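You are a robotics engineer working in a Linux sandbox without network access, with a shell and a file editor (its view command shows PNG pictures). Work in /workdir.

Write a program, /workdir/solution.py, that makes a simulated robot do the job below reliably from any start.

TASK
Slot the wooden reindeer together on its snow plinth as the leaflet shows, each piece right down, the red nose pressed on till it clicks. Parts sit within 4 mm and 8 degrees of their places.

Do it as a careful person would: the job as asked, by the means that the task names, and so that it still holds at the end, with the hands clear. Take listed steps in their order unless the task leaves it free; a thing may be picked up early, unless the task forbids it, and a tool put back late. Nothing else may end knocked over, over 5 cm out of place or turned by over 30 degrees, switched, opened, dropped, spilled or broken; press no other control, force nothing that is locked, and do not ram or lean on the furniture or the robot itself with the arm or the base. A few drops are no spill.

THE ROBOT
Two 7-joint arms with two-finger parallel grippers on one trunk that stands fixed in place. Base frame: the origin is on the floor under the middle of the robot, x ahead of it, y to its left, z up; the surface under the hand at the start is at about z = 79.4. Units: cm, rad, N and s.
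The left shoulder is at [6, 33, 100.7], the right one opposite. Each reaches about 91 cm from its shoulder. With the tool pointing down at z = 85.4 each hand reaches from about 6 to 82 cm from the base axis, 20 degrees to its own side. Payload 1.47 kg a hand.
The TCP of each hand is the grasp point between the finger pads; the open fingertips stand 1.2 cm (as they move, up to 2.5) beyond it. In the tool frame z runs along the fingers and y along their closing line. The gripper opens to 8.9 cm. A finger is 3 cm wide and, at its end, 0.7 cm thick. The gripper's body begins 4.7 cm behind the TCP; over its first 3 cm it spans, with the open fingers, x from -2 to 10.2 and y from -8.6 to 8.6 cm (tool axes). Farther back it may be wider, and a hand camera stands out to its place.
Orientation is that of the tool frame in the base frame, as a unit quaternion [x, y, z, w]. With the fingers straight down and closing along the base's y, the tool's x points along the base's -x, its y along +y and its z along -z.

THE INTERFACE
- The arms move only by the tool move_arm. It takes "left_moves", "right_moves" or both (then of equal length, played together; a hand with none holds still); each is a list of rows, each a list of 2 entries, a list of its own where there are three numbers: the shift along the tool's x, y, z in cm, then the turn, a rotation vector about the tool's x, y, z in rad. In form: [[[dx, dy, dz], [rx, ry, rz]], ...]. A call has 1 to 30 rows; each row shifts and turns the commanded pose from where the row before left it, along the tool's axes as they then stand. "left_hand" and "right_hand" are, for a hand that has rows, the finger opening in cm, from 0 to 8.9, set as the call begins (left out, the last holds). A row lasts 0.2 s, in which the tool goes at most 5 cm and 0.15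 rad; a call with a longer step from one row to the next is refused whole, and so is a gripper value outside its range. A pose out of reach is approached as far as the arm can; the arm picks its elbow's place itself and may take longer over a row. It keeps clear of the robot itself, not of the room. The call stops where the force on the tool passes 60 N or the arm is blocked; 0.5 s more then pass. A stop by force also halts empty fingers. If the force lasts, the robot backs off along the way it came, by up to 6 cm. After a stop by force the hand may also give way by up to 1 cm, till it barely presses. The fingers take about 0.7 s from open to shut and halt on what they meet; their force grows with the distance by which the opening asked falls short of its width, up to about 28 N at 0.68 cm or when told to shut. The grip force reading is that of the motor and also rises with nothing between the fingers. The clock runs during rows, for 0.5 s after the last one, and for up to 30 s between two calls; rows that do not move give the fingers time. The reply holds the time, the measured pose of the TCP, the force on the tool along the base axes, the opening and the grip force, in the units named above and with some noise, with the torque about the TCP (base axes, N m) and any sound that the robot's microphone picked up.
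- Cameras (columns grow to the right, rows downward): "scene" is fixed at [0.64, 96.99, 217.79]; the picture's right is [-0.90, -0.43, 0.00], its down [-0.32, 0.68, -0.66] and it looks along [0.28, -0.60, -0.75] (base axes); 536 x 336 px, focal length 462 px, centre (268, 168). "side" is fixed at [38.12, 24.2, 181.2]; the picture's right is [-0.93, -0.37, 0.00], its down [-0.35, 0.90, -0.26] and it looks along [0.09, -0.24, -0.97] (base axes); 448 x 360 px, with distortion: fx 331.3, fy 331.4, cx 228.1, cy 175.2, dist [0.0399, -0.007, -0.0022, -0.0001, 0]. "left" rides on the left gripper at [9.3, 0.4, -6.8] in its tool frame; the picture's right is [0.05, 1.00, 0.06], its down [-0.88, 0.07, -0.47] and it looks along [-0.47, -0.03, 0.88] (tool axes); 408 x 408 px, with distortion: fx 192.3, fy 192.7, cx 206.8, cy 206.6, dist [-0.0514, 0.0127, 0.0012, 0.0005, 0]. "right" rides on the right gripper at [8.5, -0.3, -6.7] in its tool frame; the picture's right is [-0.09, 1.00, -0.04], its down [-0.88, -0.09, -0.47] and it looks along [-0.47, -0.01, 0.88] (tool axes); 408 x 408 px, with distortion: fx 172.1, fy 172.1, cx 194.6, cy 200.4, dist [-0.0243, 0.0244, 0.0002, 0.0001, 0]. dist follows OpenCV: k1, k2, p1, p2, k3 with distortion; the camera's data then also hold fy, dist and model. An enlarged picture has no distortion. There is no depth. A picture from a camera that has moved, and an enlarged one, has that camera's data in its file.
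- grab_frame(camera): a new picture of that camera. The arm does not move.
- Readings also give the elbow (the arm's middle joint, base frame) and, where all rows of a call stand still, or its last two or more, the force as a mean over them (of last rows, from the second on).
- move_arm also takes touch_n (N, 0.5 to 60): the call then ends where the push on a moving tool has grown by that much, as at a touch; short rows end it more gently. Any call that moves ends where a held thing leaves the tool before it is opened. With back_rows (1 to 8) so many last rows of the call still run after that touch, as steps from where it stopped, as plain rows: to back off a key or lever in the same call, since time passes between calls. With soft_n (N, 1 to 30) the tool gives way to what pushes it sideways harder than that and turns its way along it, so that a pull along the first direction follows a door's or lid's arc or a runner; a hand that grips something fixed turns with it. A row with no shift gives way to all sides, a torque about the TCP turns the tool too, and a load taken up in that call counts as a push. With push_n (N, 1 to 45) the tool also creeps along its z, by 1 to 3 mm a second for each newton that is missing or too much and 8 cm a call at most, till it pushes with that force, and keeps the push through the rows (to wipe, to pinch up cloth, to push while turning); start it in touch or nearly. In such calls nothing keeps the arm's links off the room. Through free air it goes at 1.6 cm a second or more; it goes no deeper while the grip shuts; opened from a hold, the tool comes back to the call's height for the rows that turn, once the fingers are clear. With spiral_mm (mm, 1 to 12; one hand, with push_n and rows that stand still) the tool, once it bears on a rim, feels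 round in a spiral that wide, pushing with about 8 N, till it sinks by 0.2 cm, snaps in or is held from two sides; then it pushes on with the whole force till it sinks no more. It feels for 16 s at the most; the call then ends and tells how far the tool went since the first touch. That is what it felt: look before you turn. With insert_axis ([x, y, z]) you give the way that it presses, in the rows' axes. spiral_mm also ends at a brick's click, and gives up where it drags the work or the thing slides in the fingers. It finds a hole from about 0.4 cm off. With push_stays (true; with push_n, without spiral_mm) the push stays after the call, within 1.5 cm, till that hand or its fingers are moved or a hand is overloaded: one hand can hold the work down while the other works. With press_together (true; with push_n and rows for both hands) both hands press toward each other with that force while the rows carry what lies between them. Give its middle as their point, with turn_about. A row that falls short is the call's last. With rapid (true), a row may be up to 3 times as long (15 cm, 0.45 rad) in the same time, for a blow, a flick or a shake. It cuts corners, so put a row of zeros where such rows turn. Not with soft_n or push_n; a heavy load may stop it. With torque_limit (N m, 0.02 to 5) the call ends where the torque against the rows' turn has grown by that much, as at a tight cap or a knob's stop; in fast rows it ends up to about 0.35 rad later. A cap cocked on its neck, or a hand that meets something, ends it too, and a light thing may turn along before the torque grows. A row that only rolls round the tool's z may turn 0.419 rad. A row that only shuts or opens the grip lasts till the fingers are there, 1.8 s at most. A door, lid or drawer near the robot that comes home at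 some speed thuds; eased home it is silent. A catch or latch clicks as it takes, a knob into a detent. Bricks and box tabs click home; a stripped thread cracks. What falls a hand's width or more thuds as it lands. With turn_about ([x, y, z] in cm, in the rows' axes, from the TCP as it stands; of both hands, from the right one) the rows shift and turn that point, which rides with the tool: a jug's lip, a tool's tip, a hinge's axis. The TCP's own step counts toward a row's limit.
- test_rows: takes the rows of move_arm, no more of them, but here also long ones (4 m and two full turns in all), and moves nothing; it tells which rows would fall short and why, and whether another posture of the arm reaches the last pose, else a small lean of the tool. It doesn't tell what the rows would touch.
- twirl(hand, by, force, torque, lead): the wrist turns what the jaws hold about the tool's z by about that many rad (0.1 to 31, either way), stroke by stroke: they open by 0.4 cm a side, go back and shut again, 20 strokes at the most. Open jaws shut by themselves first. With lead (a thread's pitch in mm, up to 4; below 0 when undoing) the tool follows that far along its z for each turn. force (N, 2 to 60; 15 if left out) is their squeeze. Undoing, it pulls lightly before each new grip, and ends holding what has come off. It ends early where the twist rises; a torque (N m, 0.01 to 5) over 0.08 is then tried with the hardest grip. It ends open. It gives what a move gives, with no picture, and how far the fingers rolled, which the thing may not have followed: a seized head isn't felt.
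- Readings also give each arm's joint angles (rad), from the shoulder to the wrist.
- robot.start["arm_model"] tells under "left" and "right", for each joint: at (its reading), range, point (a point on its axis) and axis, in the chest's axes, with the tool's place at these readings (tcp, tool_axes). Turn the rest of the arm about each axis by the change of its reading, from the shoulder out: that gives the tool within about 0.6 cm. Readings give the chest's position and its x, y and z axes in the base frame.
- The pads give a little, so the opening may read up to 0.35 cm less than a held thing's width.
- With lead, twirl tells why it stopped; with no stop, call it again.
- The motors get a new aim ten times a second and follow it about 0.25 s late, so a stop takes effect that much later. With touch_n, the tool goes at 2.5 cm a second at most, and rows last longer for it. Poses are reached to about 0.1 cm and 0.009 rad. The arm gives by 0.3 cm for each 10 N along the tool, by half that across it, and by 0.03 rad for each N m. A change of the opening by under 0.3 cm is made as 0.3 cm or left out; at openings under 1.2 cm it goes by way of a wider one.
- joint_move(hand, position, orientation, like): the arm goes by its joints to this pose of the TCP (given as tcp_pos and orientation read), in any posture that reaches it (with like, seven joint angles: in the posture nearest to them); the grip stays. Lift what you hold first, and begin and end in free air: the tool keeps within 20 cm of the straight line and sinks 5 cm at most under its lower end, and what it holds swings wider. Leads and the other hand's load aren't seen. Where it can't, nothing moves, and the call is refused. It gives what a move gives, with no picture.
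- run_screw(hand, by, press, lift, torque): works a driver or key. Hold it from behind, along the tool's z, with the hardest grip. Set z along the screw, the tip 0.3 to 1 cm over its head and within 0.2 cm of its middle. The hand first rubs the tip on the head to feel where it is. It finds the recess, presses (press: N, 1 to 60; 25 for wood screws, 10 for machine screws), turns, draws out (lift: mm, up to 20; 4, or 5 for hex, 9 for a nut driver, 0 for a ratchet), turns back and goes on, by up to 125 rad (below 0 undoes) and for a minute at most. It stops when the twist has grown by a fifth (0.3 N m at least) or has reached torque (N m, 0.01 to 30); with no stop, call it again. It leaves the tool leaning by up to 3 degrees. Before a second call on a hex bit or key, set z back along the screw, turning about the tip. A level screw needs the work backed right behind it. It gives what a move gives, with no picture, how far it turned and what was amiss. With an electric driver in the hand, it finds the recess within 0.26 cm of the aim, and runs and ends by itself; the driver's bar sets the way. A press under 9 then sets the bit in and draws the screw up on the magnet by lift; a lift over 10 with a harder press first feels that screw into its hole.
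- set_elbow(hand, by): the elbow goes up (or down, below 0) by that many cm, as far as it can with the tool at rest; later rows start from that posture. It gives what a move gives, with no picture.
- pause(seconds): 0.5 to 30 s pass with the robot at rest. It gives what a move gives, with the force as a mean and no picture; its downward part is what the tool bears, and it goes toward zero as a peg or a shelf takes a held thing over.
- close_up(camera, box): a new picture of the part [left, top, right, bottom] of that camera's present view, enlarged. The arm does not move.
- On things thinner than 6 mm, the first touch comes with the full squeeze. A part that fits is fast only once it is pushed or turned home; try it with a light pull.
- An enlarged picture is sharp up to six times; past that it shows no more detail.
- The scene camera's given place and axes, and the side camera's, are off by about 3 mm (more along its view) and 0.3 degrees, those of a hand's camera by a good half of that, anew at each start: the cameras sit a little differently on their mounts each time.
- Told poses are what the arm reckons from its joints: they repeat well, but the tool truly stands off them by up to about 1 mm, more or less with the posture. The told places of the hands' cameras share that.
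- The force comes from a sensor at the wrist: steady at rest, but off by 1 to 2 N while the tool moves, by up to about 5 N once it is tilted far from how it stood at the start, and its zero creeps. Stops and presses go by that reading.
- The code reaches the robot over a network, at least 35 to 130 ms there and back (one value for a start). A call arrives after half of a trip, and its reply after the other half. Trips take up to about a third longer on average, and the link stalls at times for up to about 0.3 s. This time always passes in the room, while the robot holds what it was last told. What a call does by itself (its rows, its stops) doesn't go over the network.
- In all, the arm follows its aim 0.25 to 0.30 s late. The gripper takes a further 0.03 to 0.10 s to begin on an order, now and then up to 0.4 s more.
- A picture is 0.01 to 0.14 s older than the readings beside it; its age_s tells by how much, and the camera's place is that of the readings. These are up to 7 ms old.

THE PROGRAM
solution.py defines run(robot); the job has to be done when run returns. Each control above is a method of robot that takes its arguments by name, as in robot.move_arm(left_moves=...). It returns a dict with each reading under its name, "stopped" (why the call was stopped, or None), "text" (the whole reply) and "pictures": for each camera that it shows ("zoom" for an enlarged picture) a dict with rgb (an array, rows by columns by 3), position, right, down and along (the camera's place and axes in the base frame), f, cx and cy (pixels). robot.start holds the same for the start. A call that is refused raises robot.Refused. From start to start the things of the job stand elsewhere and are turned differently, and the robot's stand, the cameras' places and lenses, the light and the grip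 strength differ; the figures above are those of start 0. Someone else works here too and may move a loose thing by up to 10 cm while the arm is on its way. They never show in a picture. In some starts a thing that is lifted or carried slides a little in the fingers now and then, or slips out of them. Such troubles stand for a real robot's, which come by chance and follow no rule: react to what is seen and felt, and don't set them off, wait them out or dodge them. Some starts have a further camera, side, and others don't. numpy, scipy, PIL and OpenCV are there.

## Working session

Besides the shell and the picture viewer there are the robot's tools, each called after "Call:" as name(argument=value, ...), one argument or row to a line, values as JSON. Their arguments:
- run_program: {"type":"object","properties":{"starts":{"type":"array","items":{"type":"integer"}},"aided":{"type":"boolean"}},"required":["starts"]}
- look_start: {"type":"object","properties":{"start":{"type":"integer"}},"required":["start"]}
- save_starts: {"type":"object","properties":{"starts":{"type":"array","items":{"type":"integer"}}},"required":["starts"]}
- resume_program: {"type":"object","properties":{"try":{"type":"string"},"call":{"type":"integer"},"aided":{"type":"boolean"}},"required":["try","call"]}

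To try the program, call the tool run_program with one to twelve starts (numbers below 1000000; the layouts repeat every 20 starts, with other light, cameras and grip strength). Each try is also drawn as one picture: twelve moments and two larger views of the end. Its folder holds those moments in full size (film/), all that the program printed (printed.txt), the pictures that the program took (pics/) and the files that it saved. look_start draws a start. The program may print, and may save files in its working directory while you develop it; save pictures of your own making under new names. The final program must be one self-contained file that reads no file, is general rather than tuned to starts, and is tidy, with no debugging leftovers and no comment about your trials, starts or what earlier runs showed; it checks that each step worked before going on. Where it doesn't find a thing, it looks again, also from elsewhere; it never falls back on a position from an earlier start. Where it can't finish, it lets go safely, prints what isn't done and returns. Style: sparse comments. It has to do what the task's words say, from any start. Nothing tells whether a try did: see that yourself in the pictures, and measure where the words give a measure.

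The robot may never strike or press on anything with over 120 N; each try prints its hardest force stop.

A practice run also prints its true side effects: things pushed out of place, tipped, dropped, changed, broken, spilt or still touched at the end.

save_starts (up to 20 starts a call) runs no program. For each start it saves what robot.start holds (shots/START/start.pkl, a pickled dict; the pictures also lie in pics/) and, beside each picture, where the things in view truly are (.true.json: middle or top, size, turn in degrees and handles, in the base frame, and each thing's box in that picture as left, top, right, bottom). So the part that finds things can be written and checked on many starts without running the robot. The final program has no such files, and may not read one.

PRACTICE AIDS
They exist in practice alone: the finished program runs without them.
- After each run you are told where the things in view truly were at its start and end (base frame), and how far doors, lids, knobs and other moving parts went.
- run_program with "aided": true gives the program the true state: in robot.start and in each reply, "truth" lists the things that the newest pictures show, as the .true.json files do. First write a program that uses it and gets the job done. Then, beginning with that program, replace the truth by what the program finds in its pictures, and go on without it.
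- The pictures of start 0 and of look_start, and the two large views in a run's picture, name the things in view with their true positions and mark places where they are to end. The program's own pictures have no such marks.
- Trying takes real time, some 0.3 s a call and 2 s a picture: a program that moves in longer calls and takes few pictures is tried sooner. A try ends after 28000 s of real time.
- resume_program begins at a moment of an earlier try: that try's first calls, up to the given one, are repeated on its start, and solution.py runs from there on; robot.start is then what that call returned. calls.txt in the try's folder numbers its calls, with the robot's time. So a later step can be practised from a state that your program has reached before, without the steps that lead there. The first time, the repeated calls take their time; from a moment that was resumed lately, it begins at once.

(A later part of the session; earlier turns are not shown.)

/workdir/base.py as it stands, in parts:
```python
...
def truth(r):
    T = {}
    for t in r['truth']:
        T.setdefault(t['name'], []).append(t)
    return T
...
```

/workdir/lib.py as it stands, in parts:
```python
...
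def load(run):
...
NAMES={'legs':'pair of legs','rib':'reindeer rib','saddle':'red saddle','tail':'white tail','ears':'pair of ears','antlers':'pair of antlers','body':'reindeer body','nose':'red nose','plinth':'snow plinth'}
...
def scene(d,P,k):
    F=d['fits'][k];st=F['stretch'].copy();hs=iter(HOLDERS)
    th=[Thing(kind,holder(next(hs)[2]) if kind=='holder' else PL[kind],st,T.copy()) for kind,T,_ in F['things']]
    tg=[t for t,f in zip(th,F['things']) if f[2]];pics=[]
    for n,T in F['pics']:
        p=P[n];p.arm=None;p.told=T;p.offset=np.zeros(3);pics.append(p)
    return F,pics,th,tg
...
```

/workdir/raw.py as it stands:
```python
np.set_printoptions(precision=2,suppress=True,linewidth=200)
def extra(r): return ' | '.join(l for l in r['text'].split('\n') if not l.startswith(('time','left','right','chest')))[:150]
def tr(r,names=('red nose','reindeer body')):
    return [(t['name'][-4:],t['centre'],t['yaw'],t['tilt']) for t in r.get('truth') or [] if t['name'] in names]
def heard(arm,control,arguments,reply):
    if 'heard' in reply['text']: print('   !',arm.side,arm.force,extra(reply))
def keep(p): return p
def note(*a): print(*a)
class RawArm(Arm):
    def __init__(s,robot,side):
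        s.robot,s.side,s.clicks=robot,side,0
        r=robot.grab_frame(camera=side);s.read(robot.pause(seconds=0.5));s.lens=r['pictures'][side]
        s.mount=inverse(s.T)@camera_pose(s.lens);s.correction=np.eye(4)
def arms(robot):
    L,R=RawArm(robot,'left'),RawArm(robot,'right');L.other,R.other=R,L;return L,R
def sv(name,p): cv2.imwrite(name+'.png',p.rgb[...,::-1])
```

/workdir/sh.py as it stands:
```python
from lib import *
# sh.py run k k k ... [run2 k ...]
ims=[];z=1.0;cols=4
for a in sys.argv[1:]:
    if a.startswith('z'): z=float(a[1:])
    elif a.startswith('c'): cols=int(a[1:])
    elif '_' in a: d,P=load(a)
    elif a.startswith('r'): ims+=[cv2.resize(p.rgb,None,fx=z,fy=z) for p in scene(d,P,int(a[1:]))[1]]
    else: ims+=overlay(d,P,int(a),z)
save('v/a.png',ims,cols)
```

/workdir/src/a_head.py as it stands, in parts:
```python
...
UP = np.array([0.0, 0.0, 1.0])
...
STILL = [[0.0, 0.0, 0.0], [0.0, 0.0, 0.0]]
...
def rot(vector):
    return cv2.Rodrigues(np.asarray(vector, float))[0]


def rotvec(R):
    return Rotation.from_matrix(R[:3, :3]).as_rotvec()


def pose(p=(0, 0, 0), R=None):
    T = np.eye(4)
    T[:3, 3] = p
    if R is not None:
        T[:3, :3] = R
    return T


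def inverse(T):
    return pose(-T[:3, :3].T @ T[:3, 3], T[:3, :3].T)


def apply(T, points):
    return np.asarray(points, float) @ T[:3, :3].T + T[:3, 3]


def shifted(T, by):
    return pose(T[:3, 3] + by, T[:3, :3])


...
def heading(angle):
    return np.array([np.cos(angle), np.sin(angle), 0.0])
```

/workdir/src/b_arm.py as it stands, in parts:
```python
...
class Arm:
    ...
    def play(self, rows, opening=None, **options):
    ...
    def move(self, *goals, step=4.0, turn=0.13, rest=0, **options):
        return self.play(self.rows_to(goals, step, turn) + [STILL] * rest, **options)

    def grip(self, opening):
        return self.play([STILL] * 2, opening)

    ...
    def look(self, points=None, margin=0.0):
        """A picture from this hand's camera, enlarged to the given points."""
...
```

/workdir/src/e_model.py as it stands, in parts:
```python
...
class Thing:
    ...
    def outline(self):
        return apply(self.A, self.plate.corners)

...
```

```bash
cd /workdir && cat > x1.py <<'E'
def run(robot):
    L,R=arms(robot)
    g=tr(robot.grab_frame(camera='right'));print(g)
    u=heading(np.radians(g[0][2]));v=np.cross(UP,u)
    R.move(shifted(R.T,.15*u-.1*v));R.grip(2.8);R.move(shifted(R.T,UP*4));R.grip(0)
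    c=np.array(tr(robot.grab_frame(camera='right'))[1][1])
    T=pose(c+UP*3.3,R.T[:3,:3])
    R.move(shifted(T,UP),rest=2);R.move(shifted(T,-.4*UP),step=.2,touch_n=3)
    home={R:R.T[:3,3].copy(),L:L.T[:3,3]-.1*v}
    def push(a,f,**o):
        e=a.T[:3,:3].T@((home[a]-a.T[:3,3])*[1,1,0]*.8+.01*a.force*[1,1,0])
        a.play([[[e[0],e[1],0],[0,0,0]]]+[STILL]*3,push_n=f,**o)
    for f in (6,10,14,17,20,23,26,29,32,35,38,41,44):
        push(L,max(12,f),push_stays=True)
        push(R,f)
        print(f,(R.T[:3,3]-T[:3,3])@np.c_[u,v,UP],R.force,L.force,tr(robot.grab_frame(camera='right')))
        if R.clicks: return
    R.play([STILL]*4,push_n=1);R.move(shifted(T,UP));R.grip(2.8);R.move(shifted(T,-1.35*UP));R.grip(0)
    for i in range(6):
        R.play([[[0,0,-.15],[0,0,0]],STILL,STILL]);print((R.T[:3,3]-T[:3,3])[2].round(2),R.force)
    print(tr(robot.grab_frame(camera='right')))
E
cat src/a_head.py src/c_pic.py src/b_arm.py raw.py x1.py > solution.py
```

```text
(no output)
```

Call:
resume_program(
  try="010_start3",
  call=159,
  aided=true,
)

```text
start 3: the program ran to its end; ended at 294 s after 63 calls; force stops 0; side effects: deer body is still touched; deer nose is still touched; picture: runs/027_start3/film.png
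truly, at the start (base frame, cm): pair of legs middle [64.3, 23.5, 78.8], turned 93.0 degrees; pair of legs middle [64.6, 15.8, 78.8], turned 157.0 degrees; reindeer rib middle [55.6, 26.7, 76.1], turned 95.0 degrees; reindeer rib middle [54.2, 17.4, 76.1], turned 89.0 degrees; red saddle middle [47.9, 21.8, 76.4], turned 83.0 degrees; white tail middle [42.0, -17.5, 76.0], turned 83.0 degrees; pair of ears middle [41.9, -29.8, 75.1], turned 77.0 degrees; pair of antlers middle [49.9, -26.1, 77.9], turned 83.0 degrees; reindeer body middle [59.7, -27.7, 78.8], turned -97.0 degrees; red nose middle [36.8, -12.6, 73.5], turned 140.0 degrees; reindeer board middle [53.2, -3.7, 73.7], turned -97.0 degrees; snow plinth middle [57.6, -3.3, 74.3], turned -97.0 degrees; reindeer leaflet middle [83.2, -9.9, 85.3], turned -103.0 degrees
truly, at the end (base frame, cm): pair of legs middle [58.3, 1.1, 79.4], turned 173.0 degrees; pair of legs middle [56.9, -8.6, 79.7], turned 173.0 degrees; reindeer rib middle [55.6, 26.6, 76.1], turned 95.0 degrees; reindeer rib middle [54.2, 17.4, 76.1], turned 89.0 degrees; red saddle middle [47.9, 21.8, 76.4], turned 83.0 degrees; white tail middle [42.0, -17.5, 76.0], turned 83.0 degrees; pair of ears middle [41.9, -29.9, 75.1], turned 77.0 degrees; pair of antlers middle [49.9, -26.2, 77.9], turned 83.0 degrees; reindeer body middle [57.2, -6.4, 86.7], turned -98.0 degrees; red nose middle [55.8, -16.1, 92.0], turned -137.0 degrees; snow plinth middle [57.6, -3.7, 74.3], turned -97.0 degrees; reindeer board middle [53.2, -3.7, 73.7], turned -97.0 degrees; reindeer leaflet middle [83.2, -9.9, 85.3], turned -103.0 degrees; beeswax candle middle [73.9, -52.8, 77.6], turned -125.0 degrees
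[('body', [57.3, -6.1, 86.5], -97.0, 0), ('nose', [56.1, -15.9, 91.6], -137.0, 1)]
6 [-0.07  0.01 -0.07] [-0.9 -0.6  6.3] [-0.5  0.9 11.6] [('body', [57.3, -6.2, 86.4], -98.0, 0), ('nose', [56.0, -16.0, 91.5], -137.0, 0)]
10 [-0.04  0.03 -0.09] [-1.2 -1.2  9.5] [ 0.6  1.6 12.7] [('body', [57.3, -6.2, 86.4], -97.0, 0), ('nose', [56.0, -16.1, 91.5], -137.0, 0)]
14 [-0.02  0.05 -0.11] [-1.1 -0.9 14.1] [ 0.6  1.7 13.8] [('body', [57.3, -6.2, 86.4], -97.0, 0), ('nose', [56.0, -16.1, 91.5], -137.0, 0)]
17 [ 0.    0.08 -0.13] [-1.6 -2.1 17.5] [ 0.5  3.2 16.5] [('body', [57.3, -6.2, 86.4], -97.0, 0), ('nose', [56.0, -16.1, 91.5], -137.0, 0)]
20 [ 0.05  0.02 -0.14] [-0.7 -2.1 20.3] [ 0.7  2.9 19.4] [('body', [57.2, -6.3, 86.4], -97.0, 0), ('nose', [56.0, -16.2, 91.5], -137.0, 0)]
23 [-0.01  0.06 -0.17] [-1.4 -2.8 23.6] [ 0.7  4.2 23.7] [('body', [57.3, -6.2, 86.4], -97.0, 0), ('nose', [56.0, -16.1, 91.5], -137.0, 0)]
26 [-0.01  0.03 -0.18] [-1.  -3.6 24.9] [ 0.9  4.9 25.2] [('body', [57.3, -6.2, 86.4], -97.0, 0), ('nose', [56.0, -16.1, 91.4], -137.0, 0)]
   ! left [ 0.4  5.9 28. ] heard: snap
29 [ 0.03 -0.01 -0.29] [-0.8 -4.3 28.4] [ 0.5  5.7 28.2] [('body', [57.3, -6.3, 86.4], -97.0, 0), ('nose', [56.0, -16.2, 91.3], -137.0, 1)]
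32 [ 0.06  0.03 -0.3 ] [-1.5 -4.7 31.7] [-0.4  6.9 31.1] [('body', [57.3, -6.3, 86.4], -97.0, 0), ('nose', [56.0, -16.2, 91.3], -137.0, 1)]
35 [ 0.01  0.03 -0.3 ] [-1.3 -5.9 35.3] [-0.7  7.5 35. ] [('body', [57.3, -6.2, 86.4], -97.0, 0), ('nose', [56.0, -16.1, 91.3], -137.0, 2)]
38 [ 0.03  0.02 -0.31] [-0.8 -5.9 38.6] [ 0.   7.8 37.4] [('body', [57.3, -6.2, 86.4], -97.0, 0), ('nose', [56.0, -16.2, 91.3], -137.0, 2)]
41 [ 0.05  0.03 -0.32] [-0.5 -5.8 41.8] [ 0.5  7.5 39.5] [('body', [57.3, -6.3, 86.4], -97.0, 0), ('nose', [56.0, -16.2, 91.3], -137.0, 1)]
44 [ 0.07  0.04 -0.33] [-1.5 -5.6 45. ] [-0.7  8.5 44.2] [('body', [57.3, -6.3, 86.4], -97.0, 0), ('nose', [56.0, -16.2, 91.3], -137.0, 1)]
-1.29 [ 0.6  0.  -3.7]
-1.23 [-0.1  1.1 -5.4]
-1.12 [ 0.5  2.4 -7.1]
-1.03 [ 0.8  3.3 -7.9]
-0.91 [ 1.1  3.9 -8.8]
-0.81 [  1.9   4.9 -10. ]
[('body', [57.2, -6.4, 86.7], -98.0, 2), ('nose', [55.8, -16.1, 92.0], -137.0, 1)]
```

```bash
cd /workdir && python3 sh.py 010_start5 13 r13 c2 z2; grep -E " 1(49|5[0-3])\." runs/010_start5/calls.txt
```

```text
109 149.3 s move_arm
110 149.4 s close_up
111 149.6 s close_up
112 151.0 s move_arm
113 152.8 s move_arm
```

View /workdir/v/a.png

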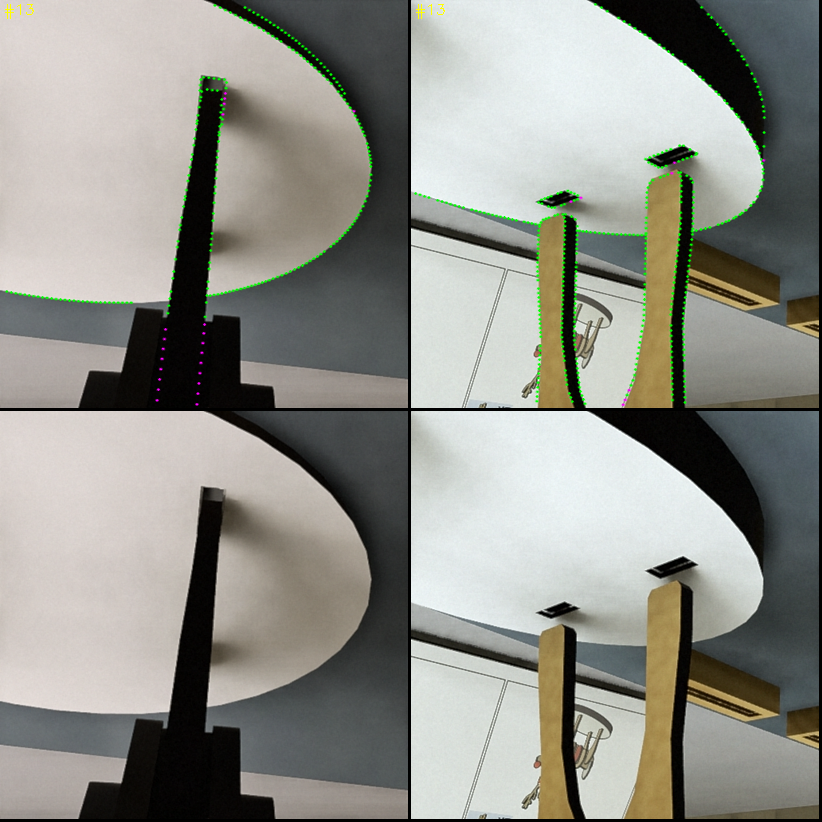

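```bash
cd /workdir && cat > x1.py <<'E'
def run(robot):
    L,R=arms(robot)
    u=heading(np.radians(-98.3));v=np.cross(UP,u);T0=L.T;foot=lambda T:apply(T,[0,0,10.5]);M=np.c_[u,v,UP]
    sv('m_h',R.look(apply(T0,[[2.4,0,11.2]]),0.3))
    for du,dv in [(x,0) for x in (-.2,-.15,-.1,-.05,0,.05,.1,.15,.2)]+[(x,y) for y in (-.12,.12) for x in (-.07,0,.07)]:
        T=shifted(T0,du*u+dv*v)
        L.move(shifted(L.T,UP*(T0[2,3]-L.T[2,3])),shifted(T,UP*.5),T,step=.5,rest=2)
        L.move(shifted(T,-UP*.55),step=.2,rest=2);a=(foot(L.T)-foot(T0))@M;w=np.degrees(rotvec(L.T@inverse(T0)))@M
        r=L.move(shifted(L.T,-UP*.5),step=.08,touch_n=1.5)
        print(du,dv,a,w,(foot(L.T)-foot(T0))@M,'STOP' if r['stopped'] else 'in',L.force)
    print(tr(robot.grab_frame(camera='left'),['snow plinth']))
E
cat src/a_head.py src/c_pic.py src/b_arm.py raw.py x1.py > solution.py
```

```text
(no output)
```

Call:
resume_program(
  try="010_start5",
  call=112,
  aided=true,
)

```text
start 5: the program ran to its end; ended at 231 s after 51 calls; force stops 0; side effects: deer legs is still touched; picture: runs/028_start5/film.png
truly, at the start (base frame, cm): pair of legs middle [54.5, 25.0, 88.5], turned -98.0 degrees; pair of legs middle [52.8, 12.6, 88.5], turned 132.0 degrees; reindeer rib middle [43.8, 26.8, 85.5], turned 81.0 degrees; reindeer rib middle [41.7, 15.9, 85.5], turned 81.0 degrees; red saddle middle [35.6, 22.0, 85.8], turned 81.0 degrees; white tail middle [28.7, -17.8, 85.4], turned 81.0 degrees; pair of ears middle [26.7, -31.1, 84.4], turned 81.0 degrees; pair of antlers middle [38.6, -25.3, 87.4], turned 98.0 degrees; reindeer body middle [46.5, -28.6, 88.4], turned -99.0 degrees; red nose middle [25.3, -12.8, 83.5], turned -179.0 degrees; snow plinth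 middle [44.9, -3.7, 83.5], turned -99.0 degrees; reindeer board middle [40.4, -4.0, 82.8], turned -99.0 degrees; reindeer leaflet middle [69.4, -4.4, 95.3], turned -90.0 degrees
truly, at the end (base frame, cm): pair of legs middle [45.7, 1.2, 90.3], turned 172.0 degrees; pair of legs middle [44.1, -8.6, 89.1], turned 172.0 degrees; reindeer rib middle [43.9, 26.8, 85.5], turned 81.0 degrees; reindeer rib middle [41.7, 15.9, 85.5], turned 81.0 degrees; red saddle middle [35.6, 22.0, 85.8], turned 81.0 degrees; white tail middle [28.7, -17.8, 85.4], turned 81.0 degrees; pair of ears middle [26.7, -31.1, 84.4], turned 81.0 degrees; pair of antlers middle [38.6, -25.3, 87.4], turned 98.0 degrees; reindeer body middle [46.5, -28.6, 88.4], turned -99.0 degrees; red nose middle [25.4, -12.8, 83.5], turned -179.0 degrees; snow plinth middle [44.9, -3.7, 83.5], turned -98.0 degrees; reindeer board middle [40.5, -4.0, 82.8], turned -99.0 degrees; reindeer leaflet middle [69.4, -4.4, 95.3], turned -90.0 degrees
-0.2 0 [-0.23 -0.   -0.55] [0. 0. 0.] [-0.22 -0.01 -0.59] STOP [-0.3  0.2  0.4]
-0.15 0 [-0.15 -0.   -0.55] [0. 0. 0.] [-0.14 -0.   -0.6 ] STOP [ 0.4 -0.1  0.1]
-0.1 0 [-0.11 -0.01 -0.57] [0. 0. 0.] [-0.09 -0.01 -0.6 ] STOP [0.1 0.  0.5]
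-0.05 0 [-0.08  0.01 -0.57] [0. 0. 0.] [-0.05  0.   -0.66] STOP [0.  0.2 0. ]
0 0 [-0.05 -0.03 -0.6 ] [0. 0. 0.] [-0.02 -0.02 -0.64] STOP [-0.2  0.4  0.5]
0.05 0 [ 0.05  0.04 -0.62] [-0.01  0.11  0.  ] [ 0.    0.04 -0.76] STOP [0.2 0.3 0.1]
0.1 0 [ 0.1  -0.04 -0.57] [0. 0. 0.] [ 0.1  -0.02 -0.59] STOP [ 0.5 -0.2  0.2]
0.15 0 [ 0.12  0.06 -0.59] [0. 0. 0.] [ 0.14  0.08 -0.6 ] STOP [0.3 0.2 0. ]
0.2 0 [ 0.2  -0.05 -0.57] [0. 0. 0.] [ 0.21 -0.06 -0.61] STOP [-0.3  0.   0. ]
-0.07 -0.12 [-0.07 -0.14 -0.6 ] [0. 0. 0.] [-0.05 -0.12 -0.65] STOP [ 0.6 -0.6  0. ]
0 -0.12 [ 0.04 -0.14 -0.55] [0. 0. 0.] [ 0.01 -0.1  -0.77] STOP [ 0.6 -0.3 -0.3]
0.07 -0.12 [ 0.08 -0.14 -0.55] [0. 0. 0.] [ 0.09 -0.16 -0.6 ] STOP [-0.1  0.2 -0.1]
-0.07 0.12 [-0.04  0.14 -0.59] [-0.11 -0.01 -0.  ] [-0.01  0.06 -0.74] STOP [-0.5  0.   0.5]
0 0.12 [-0.04  0.1  -0.57] [-0.11 -0.01 -0.  ] [-0.02  0.08 -0.78] STOP [-0.3 -0.2  0.3]
0.07 0.12 [ 0.11  0.13 -0.56] [ 0.01 -0.11 -0.  ] [ 0.13  0.14 -0.6 ] STOP [ 0.1  0.3 -0.4]
[('inth', [44.9, -3.7, 83.5], -98.0, 0)]
```

```bash
cd /workdir && cat > x1.py <<'E'
def run(robot):
    L,R=arms(robot)
    u=heading(np.radians(-98.3));v=np.cross(UP,u);T0=L.T;foot=lambda T:apply(T,[0,0,10.5]);M=np.c_[u,v,UP];c=foot(T0)
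    for w,fs in [(UP*a,[1.5]) for a in (-1.5,-1,-.5,.5,1,1.5)]+[(u*a,[1.5]) for a in (-1,1)]+[(v*a,[1.5]) for a in (-1,1)]+[(0*UP,[1.5,3,5,8,12,16])]:
        T=pose(c,rot(np.radians(w)))@pose(-c)@T0
        L.move(shifted(L.T,UP*(T0[2,3]-L.T[2,3])),shifted(T,UP*.5),T,step=.5,rest=2)
        L.move(shifted(T,-UP*.5),step=.2,rest=2);a=(foot(L.T)-foot(T0))@M;w=np.degrees(rotvec(L.T@inverse(T0)))@M
        for f in fs:
            r=L.move(shifted(L.T,-UP*1.0),step=.08,touch_n=f)
            print(f,a,w,(foot(L.T)-foot(T0))@M,'STOP' if r['stopped'] else 'in',L.force,L.torque)
            if not r['stopped']: break
    print(tr(robot.grab_frame(camera='left'),['snow plinth']))
E
cat src/a_head.py src/c_pic.py src/b_arm.py raw.py x1.py > solution.py
```

```text
(no output)
```

Call:
resume_program(
  try="010_start5",
  call=112,
  aided=true,
)

```text
start 5: the program ran to its end; ended at 220 s after 40 calls; force stops 0; side effects: deer legs is still touched; picture: runs/029_start5/film.png
truly, at the start (base frame, cm): pair of legs middle [54.5, 25.0, 88.5], turned -98.0 degrees; pair of legs middle [52.8, 12.6, 88.5], turned 132.0 degrees; reindeer rib middle [43.8, 26.8, 85.5], turned 81.0 degrees; reindeer rib middle [41.7, 15.9, 85.5], turned 81.0 degrees; red saddle middle [35.6, 22.0, 85.8], turned 81.0 degrees; white tail middle [28.7, -17.8, 85.4], turned 81.0 degrees; pair of ears middle [26.7, -31.1, 84.4], turned 81.0 degrees; pair of antlers middle [38.6, -25.3, 87.4], turned 98.0 degrees; reindeer body middle [46.5, -28.6, 88.4], turned -99.0 degrees; red nose middle [25.3, -12.8, 83.5], turned -179.0 degrees; snow plinth middle [44.9, -3.7, 83.5], turned -99.0 degrees; reindeer board middle [40.4, -4.0, 82.8], turned -99.0 degrees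; reindeer leaflet middle [69.4, -4.4, 95.3], turned -90.0 degrees
truly, at the end (base frame, cm): pair of legs middle [45.5, 1.3, 89.1], turned 172.0 degrees; pair of legs middle [44.2, -8.6, 89.1], turned 172.0 degrees; reindeer rib middle [43.9, 26.8, 85.5], turned 81.0 degrees; reindeer rib middle [41.7, 15.9, 85.5], turned 81.0 degrees; red saddle middle [35.6, 22.0, 85.8], turned 81.0 degrees; white tail middle [28.7, -17.8, 85.4], turned 81.0 degrees; pair of ears middle [26.7, -31.1, 84.4], turned 81.0 degrees; pair of antlers middle [38.6, -25.3, 87.4], turned 98.0 degrees; reindeer body middle [46.5, -28.6, 88.4], turned -99.0 degrees; red nose middle [25.4, -12.8, 83.5], turned -179.0 degrees; snow plinth middle [44.9, -3.7, 83.5], turned -98.0 degrees; reindeer board middle [40.5, -4.0, 82.8], turned -99.0 degrees; reindeer leaflet middle [69.4, -4.4, 95.3], turned -90.0 degrees
1.5 [ 0.01 -0.02 -0.43] [-0.11  0.   -1.49] [ 0.01 -0.03 -0.62] STOP [-0.4  0.2  0.2] [-0.02 -0.01  0.01]
1.5 [-0.02  0.02 -0.53] [ 0.    0.01 -1.04] [-0.  -0.  -1.6] in [ 0.1 -0.4  0. ] [0.   0.02 0.  ]
1.5 [-0.05 -0.01 -0.5 ] [ 0.    0.   -0.47] [-0.02  0.04 -1.53] in [ 0.1  0.  -0.2] [-0.03  0.01 -0.01]
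1.5 [-0.    0.02 -0.49] [0.11 0.   0.69] [ 0.02  0.04 -0.58] STOP [-0.3 -0.4  0.7] [ 0.04 -0.05  0.  ]
1.5 [-0.07 -0.07 -0.47] [-0.36  0.19  1.14] [-0.05 -0.04 -0.64] STOP [ 0.4  0.1 -0.1] [-0.01  0.05  0.  ]
1.5 [-0.06 -0.01 -0.51] [0.2  0.35 1.26] [-0.06  0.04 -0.65] STOP [-0.1  0.1  0.4] [ 0.01 -0.04  0.  ]
1.5 [ 0.1   0.07 -0.51] [-0.76 -0.52 -0.  ] [ 0.11  0.11 -0.63] STOP [ 0.1 -0.3  0. ] [0.03 0.   0.  ]
1.5 [-0.02 -0.01 -0.5 ] [1.03 0.08 0.  ] [-0.   -0.03 -0.7 ] STOP [0.6 0.1 0. ] [ 0.    0.08 -0.04]
1.5 [ 0.02  0.   -0.51] [ 0.06 -0.8  -0.01] [ 0.    0.03 -0.73] STOP [ 0.4 -0.3  0.2] [ 0.07  0.02 -0.04]
1.5 [ 0.02  0.04 -0.52] [0.36 1.29 0.01] [ 0.    0.02 -0.74] STOP [1.2 0.3 0.1] [-0.05  0.15 -0.05]
1.5 [ 0.05 -0.08 -0.53] [-0.2  -0.36  0.23] [ 0.03 -0.07 -0.72] STOP [ 0.2 -0.3 -0.1] [ 0.08  0.   -0.07]
3 [ 0.05 -0.08 -0.53] [-0.2  -0.36  0.23] [ 0.03 -0.09 -0.75] STOP [ 0.2  0.1 -0.2] [ 0.02  0.03 -0.07]
5 [ 0.05 -0.08 -0.53] [-0.2  -0.36  0.23] [ 0.04 -0.08 -1.76] in [0.1 0.  0. ] [ 0.02  0.02 -0.03]
[('inth', [44.9, -3.7, 83.5], -98.0, 0)]
```

View /workdir/runs/028_start5/m_h.png

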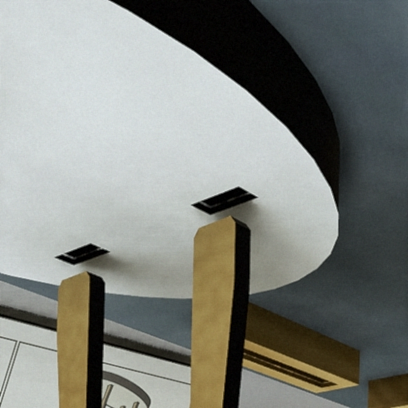

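```bash
cd /workdir && cat util.py | head -30; cat > t5.py <<'E'
from lib import *
for s in (1,3,5,6,9,17):
    d,P=load(f'010_start{s}');F,pics,th,tg=scene(d,P,0);T=truth(s)
    out=[]
    for t in th:
        if t.kind in('plinth','legs','body','antlers','saddle'):
            c=min(T[NAMES[t.kind]],key=lambda x:np.linalg.norm(t.middle-x['centre']));z=t.outline()[:,2]
            out.append('%s %.2f %.2f'%(t.kind[:4],z.min()-c['foot_top_z'][0],z.max()-c['foot_top_z'][1]))
    print(s,F['stretch'],'%.3f %.3f'%(T['reindeer body'][0]['size'][0]/23.02,T['pair of legs'][0]['size'][2]/11.8),' | '.join(out))
E
python3 t5.py
```

```text
import json,glob,pickle,numpy as np
def things(s):
    th={}
    for f in sorted(glob.glob(f'shots/{s}/pics/*.true.json')):
        for t in json.load(open(f))['things']:
            th[(t['name'],tuple(t['centre']))]=t
    T={}
    for k,t in th.items(): T.setdefault(k[0],[]).append(t)
    return T
def start(s): return pickle.load(open(f'shots/{s}/start.pkl','rb'))Traceback (most recent call last):
  File "/workdir/t5.py", line 3, in <module>
    d,P=load(f'010_start{s}');F,pics,th,tg=scene(d,P,0);T=truth(s)
                                                          ^^^^^
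NameError: name 'truth' is not defined
```

```bash
cd /workdir && sed -i 's/T=truth(s)/T=things(s)/' t5.py && python3 t5.py
```

```text
1 [0.973 0.915] 0.973 0.932 plin -0.04 -0.05 | body 0.18 -0.01 | legs 0.04 -0.15 | legs 0.08 -0.13 | antl 0.11 -0.02 | sadd 0.02 -0.13
3 [0.946 0.904] 0.947 0.915 plin 0.00 0.09 | body 0.05 0.02 | legs 0.13 0.09 | legs 0.12 0.08 | antl -0.00 -0.05 | sadd 0.00 -0.02
5 [0.963 0.981] 0.964 1.000 plin 0.10 0.14 | body 0.21 0.01 | legs 0.32 0.11 | legs 0.25 0.04 | antl 0.18 0.09 | sadd 0.17 0.06
6 [0.915 0.905] 0.912 0.924 plin -0.09 -0.08 | body -0.02 -0.13 | legs 0.08 -0.13 | legs 0.13 -0.07 | antl 0.04 -0.05 | sadd 0.03 -0.08
9 [1.061 1.008] 1.064 1.008 plin -0.10 -0.01 | body -0.07 -0.08 | legs -0.19 -0.18 | legs -0.23 -0.23 | antl -0.10 -0.03 | sadd -0.22 -0.15
17 [1.036 1.008] 1.034 1.025 plin -0.10 -0.12 | body 0.08 -0.09 | legs 0.05 -0.15 | legs 0.01 -0.19 | antl 0.05 -0.05 | sadd -0.08 -0.22
```

```bash
cd /workdir && ls && wc -l src/*.py dev.py && cat mk.sh && cat src/a_head.py src/c_pic.py src/b_arm.py
```

```text
__pycache__
base.py
dev.py
ed.py
ex.py
lib.py
mk.sh
mm.py
mont.py
n.sh
pics
raw.py
rect.py
runs
sh.py
shots
solution.py
src
start0
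t0.py
t1.py
t2.py
t3.py
t4.py
t5.py
tab.py
tk.py
util.py
v
x1.py
   80 src/a_head.py
  171 src/b_arm.py
   44 src/c_pic.py
   33 src/d_shapes.py
  249 src/e_model.py
   45 src/f_plinth.py
  168 src/g_fit.py
  162 src/h_search.py
  113 src/k_grasp.py
  205 src/m_bench.py
  139 src/n_scout.py
   90 src/o_hand.py
  253 src/p_build.py
   36 dev.py
 1788 total
#!/bin/bash
# ./mk.sh final -> tidy file; ./mk.sh [extra files] -> with debug lines
cd /workdir
if [ "$1" = final ]; then cat src/a_head.py src/c_pic.py src/b_arm.py $(ls src/[d-z]_*.py) | grep -v '#D$' > solution.py
else cat src/a_head.py src/c_pic.py src/b_arm.py $(ls src/[d-z]_*.py) dev.py "$@" > solution.py; fi
python3 -m py_compile solution.py
"""Slots the wooden reindeer together on its plinth, in the leaflet's order."""
import re
from collections import namedtuple

import cv2
import numpy as np
from scipy.ndimage import gaussian_filter1d
from scipy.spatial.distance import cdist
from scipy.spatial.transform import Rotation

UP = np.array([0.0, 0.0, 1.0])
OPEN = 8.9
STILL = [[0.0, 0.0, 0.0], [0.0, 0.0, 0.0]]


class Trouble(Exception):
    """A step could not be done."""


class Slipped(Trouble):
    """A part is not where it was thought to be."""


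# ---------------------------------------------------------------- poses

def unit(v):
    v = np.asarray(v, float)
    return v / np.maximum(np.linalg.norm(v, axis=-1, keepdims=True), 1e-12)


def rot(vector):
    return cv2.Rodrigues(np.asarray(vector, float))[0]


def rotvec(R):
    return Rotation.from_matrix(R[:3, :3]).as_rotvec()


def pose(p=(0, 0, 0), R=None):
    T = np.eye(4)
    T[:3, 3] = p
    if R is not None:
        T[:3, :3] = R
    return T


def inverse(T):
    return pose(-T[:3, :3].T @ T[:3, 3], T[:3, :3].T)


def apply(T, points):
    return np.asarray(points, float) @ T[:3, :3].T + T[:3, 3]


def shifted(T, by):
    return pose(T[:3, 3] + by, T[:3, :3])


def raised(T, height):
    return shifted(T, UP * max(0.0, height - T[2, 3]))


def between(A, B, share):
    return pose(A[:3, 3] + share * (B[:3, 3] - A[:3, 3]), A[:3, :3] @ rot(share * rotvec(inverse(A) @ B)))


def apart(A, B):
    return np.linalg.norm(A[:3, 3] - B[:3, 3]), np.linalg.norm(rotvec(inverse(A) @ B))


def pointing(z, x_hint):
    z = unit(z)
    x = unit(x_hint - z * (x_hint @ z))
    return np.column_stack([x, np.cross(z, x), z])


def heading(angle):
    return np.array([np.cos(angle), np.sin(angle), 0.0])


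# ---------------------------------------------------------------- pictures

def camera_pose(data):
    return pose(data['position'], pointing(np.array(data['along']), np.array(data['right'])))


class Picture:
    """An undistorted picture and where it was taken from."""

    def __init__(self, data, arm=None):
        self.f, self.centre = data['f'], np.array([data['cx'], data['cy']]) - 0.5
        self.rgb = np.ascontiguousarray(data['rgb'], np.uint8)
        if data.get('dist') is not None:
            K = np.array([[self.f, 0, self.centre[0]], [0, self.f, self.centre[1]], [0, 0, 1]])
            lens = K.copy()
            lens[1, 1] = data.get('fy', self.f)
            self.rgb = cv2.undistort(self.rgb, lens, np.array(data['dist'], float), None, K)
        self.size = np.array(self.rgb.shape[1::-1])
        self.smooth = cv2.GaussianBlur(self.rgb.astype(np.float32), (0, 0), 0.6)
        self.told, self.offset = camera_pose(data), np.zeros(3)
        self.arm = arm
        self.hands = [(a.T.copy(), a.width) for a in (arm, arm.other)] if arm else []

    @property
    def T(self):
        return shifted(self.told @ self.arm.correction if self.arm else self.told, self.offset)

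    def project(self, points):
        T = self.T
        seen = (points - T[:3, 3]) @ T[:3, :3]
        return seen[..., :2] / np.maximum(seen[..., 2:], 0.5) * self.f + self.centre

    def rays(self, pixels):
        pixels = (np.asarray(pixels, float) - self.centre) / self.f
        return np.concatenate([pixels, np.ones_like(pixels[..., :1])], -1) @ self.T[:3, :3].T

    def on_level(self, pixels, z):
        rays, eye = self.rays(pixels), self.T[:3, 3]
        return eye + rays * (z - eye[2]) / np.minimum(rays[..., 2:], -1e-3)

    def inside(self, pixels, border=0):
        return ((pixels >= border) & (pixels <= self.size - 1 - border)).all(-1)


# ---------------------------------------------------------------- arms

class Chain:
    """Kinematics of one arm, used to choose postures."""

    def __init__(self, start, side):
        model = start['arm_model'][side]
        self.chest = pose(start['chest position'], np.array(start['chest axes']).T)
        self.at, self.range = np.array(model['at']), np.array(model['range'])
        self.points, self.axes = np.array(model['point']), unit(model['axis'])
        axes = np.array(model['tool_axes'])
        self.tool = pose(model['tcp'], pointing(axes[2], axes[0]))
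        self.out = 1 if side == 'left' else -1
        self.shoulder = apply(self.chest, self.points[0])

    def forward(self, q):
        T, points, axes = self.chest, [], []
        for point, axis, angle in zip(self.points, self.axes, q - self.at):
            points.append(apply(T, point))
            axes.append(T[:3, :3] @ axis)
            R = rot(axis * angle)
            T = T @ pose(point - R @ point, R)
        return T @ self.tool, np.array(points), np.array(axes)

    def solve(self, goal, q, swing):
        """Joint angles near q that reach goal with the elbow swung outward by about `swing`."""
        for _ in range(40):
            T, points, axes = self.forward(q)
            error = np.r_[(goal[:3, 3] - T[:3, 3]) / 30, rotvec(goal @ inverse(T)),
                          0.3 * (-self.out * np.sin(swing) - axes[3, 2])]
            if np.abs(error).max() < 5e-4:
                return q
            J = np.zeros((7, 7))
            J[:3], J[3:6] = np.cross(axes, T[:3, 3] - points).T / 30, axes.T
            J[6, :3] = 0.3 * np.cross(axes[:3], axes[3])[:, 2]
            step = J.T @ np.linalg.solve(J @ J.T + 2e-4 * np.eye(7), error)
            q = q + step * min(1.0, 0.4 / np.abs(step).max())
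        return None

    def posture(self, goal):
        """The most comfortable posture for goal and its cost, or (None, inf)."""
        wrist = goal[:3, 3] - 25 * goal[:3, 2] - self.shoulder
        inward = -self.out * np.arctan2(wrist[1], wrist[0])
        best = (None, np.inf)
        if np.linalg.norm(wrist) > 72.5:
            return best
        for bend in ((-0.5, 1.4), (-1.9, 1.0), (1.2, 1.0))[:1 if goal[2, 2] < -0.85 else 3]:
            seed = np.array([inward - 0.9, 0.6, 1.0, 1.8, *bend, 0.0])
            seed[6] = -self.out * rotvec(inverse(self.forward(seed)[0]) @ goal)[2]
            for swing in (0.45, 0.8, 0.1):
                q = self.solve(goal, seed, swing)
                if q is None:
                    continue
                q[::2] = (q[::2] + np.pi) % (2 * np.pi) - np.pi
                margin = np.minimum(q - self.range[:, 0], self.range[:, 1] - q)
                margin[3] = min(2.9 - q[3], q[3] - 0.55)
                cost = 0.3 * abs(swing - 0.45) + 3 * (np.clip(0.5 - margin, 0, None) ** 2).sum() \
                    + max(0.0, 0.5 - abs(q[5]))
                if margin.min() > 0.1 and cost < best[1]:
                    best = (q, cost)
                if best[1] < 0.2:
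                    return best
        return best

    def postures(self, start, goal, count):
        found = (self.posture(between(start, goal, share))[0] for share in np.linspace(0, 1, count + 1)[1:])
        return [q for q in found if q is not None]

    def spheres(self, q):
        """The forearm and the hand as spheres: middles and radii."""
        T, points, _ = self.forward(q)
        wrist = T[:3, 3] - 23 * T[:3, 2]
        middles = np.vstack([np.linspace(points[3], points[4], 7), wrist,
                             apply(T, [[0, 0, -14], [0, 0, -6], [9.5, 0, -8], [0, 0, 0]])])
        return middles, np.r_[np.full(9, 5.5), 7.0, 3.5, 3.5]


class Arm:
    def __init__(self, robot, side):
        self.robot, self.side = robot, side
        self.chain = Chain(robot.start, side)
        self.out = self.chain.out
        self.other, self.busy, self.clicks = None, False, 0
        self.read(robot.start)
        self.lens = robot.start['pictures'][side]
        self.mount = inverse(self.T) @ camera_pose(self.lens)
        self.correction = np.eye(4)

    def read(self, reply):
        key = self.side + '_'
        self.T = pose(reply[key + 'tcp_pos'], Rotation.from_quat(reply[key + 'orientation']).as_matrix())
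        self.force = np.array(reply[key + 'force'], float)
        self.torque = np.array(reply[key + 'wrist_torque'], float)
        self.width = reply[key + 'gripper_width']
        self.q = np.array(reply[key + 'joint angles'], float)

    def call(self, control, **arguments):
        reply = getattr(self.robot, control)(**arguments)
        self.read(reply)
        self.other.read(reply)
        self.clicks += bool(re.search('heard:.*(snap|click)', reply['text']))
        heard(self, control, arguments, reply)  #D
        return reply

    def rows_to(self, goals, step, turn):
        rows, T = [], self.T
        for goal in goals:
            way, twist = goal[:3, 3] - T[:3, 3], rotvec(inverse(T) @ goal)
            n = max(1, int(np.ceil(max(np.linalg.norm(way) / step, np.linalg.norm(twist) / turn))))
            for i in range(n):
                R = T[:3, :3] @ rot(twist * i / n)
                rows.append([(R.T @ way / n).tolist(), (twist / n).tolist()])
            T = goal
        return rows

    def play(self, rows, opening=None, **options):
        if opening is not None:
            options[self.side + '_hand'] = float(opening)
        for i in range(0, len(rows), 30):
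            reply = self.call('move_arm', **{self.side + '_moves': rows[i:i + 30]}, **options)
            if reply['stopped']:
                break
        return reply

    def move(self, *goals, step=4.0, turn=0.13, rest=0, **options):
        return self.play(self.rows_to(goals, step, turn) + [STILL] * rest, **options)

    def grip(self, opening):
        return self.play([STILL] * 2, opening)

    def reaches(self, *goals):
        reply = self.robot.test_rows(**{self.side + '_moves': self.rows_to(goals, 100, 3.2)})
        if 'short' in reply['text']: note('test', self.side, reply['text'][:330])  #D
        return 'short' not in reply['text']

    def jump(self, goal):
        """Goes to goal by the joints, in a comfortable posture. Tells whether it got there."""
        q = self.chain.posture(goal)[0]
        if q is None:
            return False
        try:
            self.call('joint_move', hand=self.side, position=goal[:3, 3].tolist(), like=q.tolist(),
                      orientation=Rotation.from_matrix(goal[:3, :3]).as_quat().tolist())
        except self.robot.Refused:
            note('refused', sys.exc_info()[1])  #D
            return False
        return apart(self.T, goal)[0] < 1.0

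    @property
    def eye(self):
        return self.T @ self.mount @ self.correction

    def look(self, points=None, margin=0.0):
        """A picture from this hand's camera, enlarged to the given points."""
        if points is None:
            data = self.robot.grab_frame(camera=self.side)['pictures'][self.side]
        else:
            seen = apply(inverse(self.eye), points)
            depth = np.maximum(seen[:, 2:], 1.0)
            pixels = seen[:, :2] / depth * self.lens['f'] + [self.lens['cx'], self.lens['cy']]
            size = np.array(self.lens['rgb'].shape[1::-1])
            low, high = np.clip(pixels.min(0), 0, size), np.clip(pixels.max(0), 0, size)
            half = (high - low).max() / 2 + margin * self.lens['f'] / depth.mean()
            half = np.clip(half, size.min() / 12, size.min() / 2 - 2)
            middle = np.clip((low + high) / 2, half, size - half)
            box = [int(round(v)) for v in (*(middle - half), *(middle + half))]
            data = self.robot.close_up(camera=self.side, box=box)['pictures']['zoom']
        return keep(Picture(data, self))  #D
        return Picture(data, self)
```

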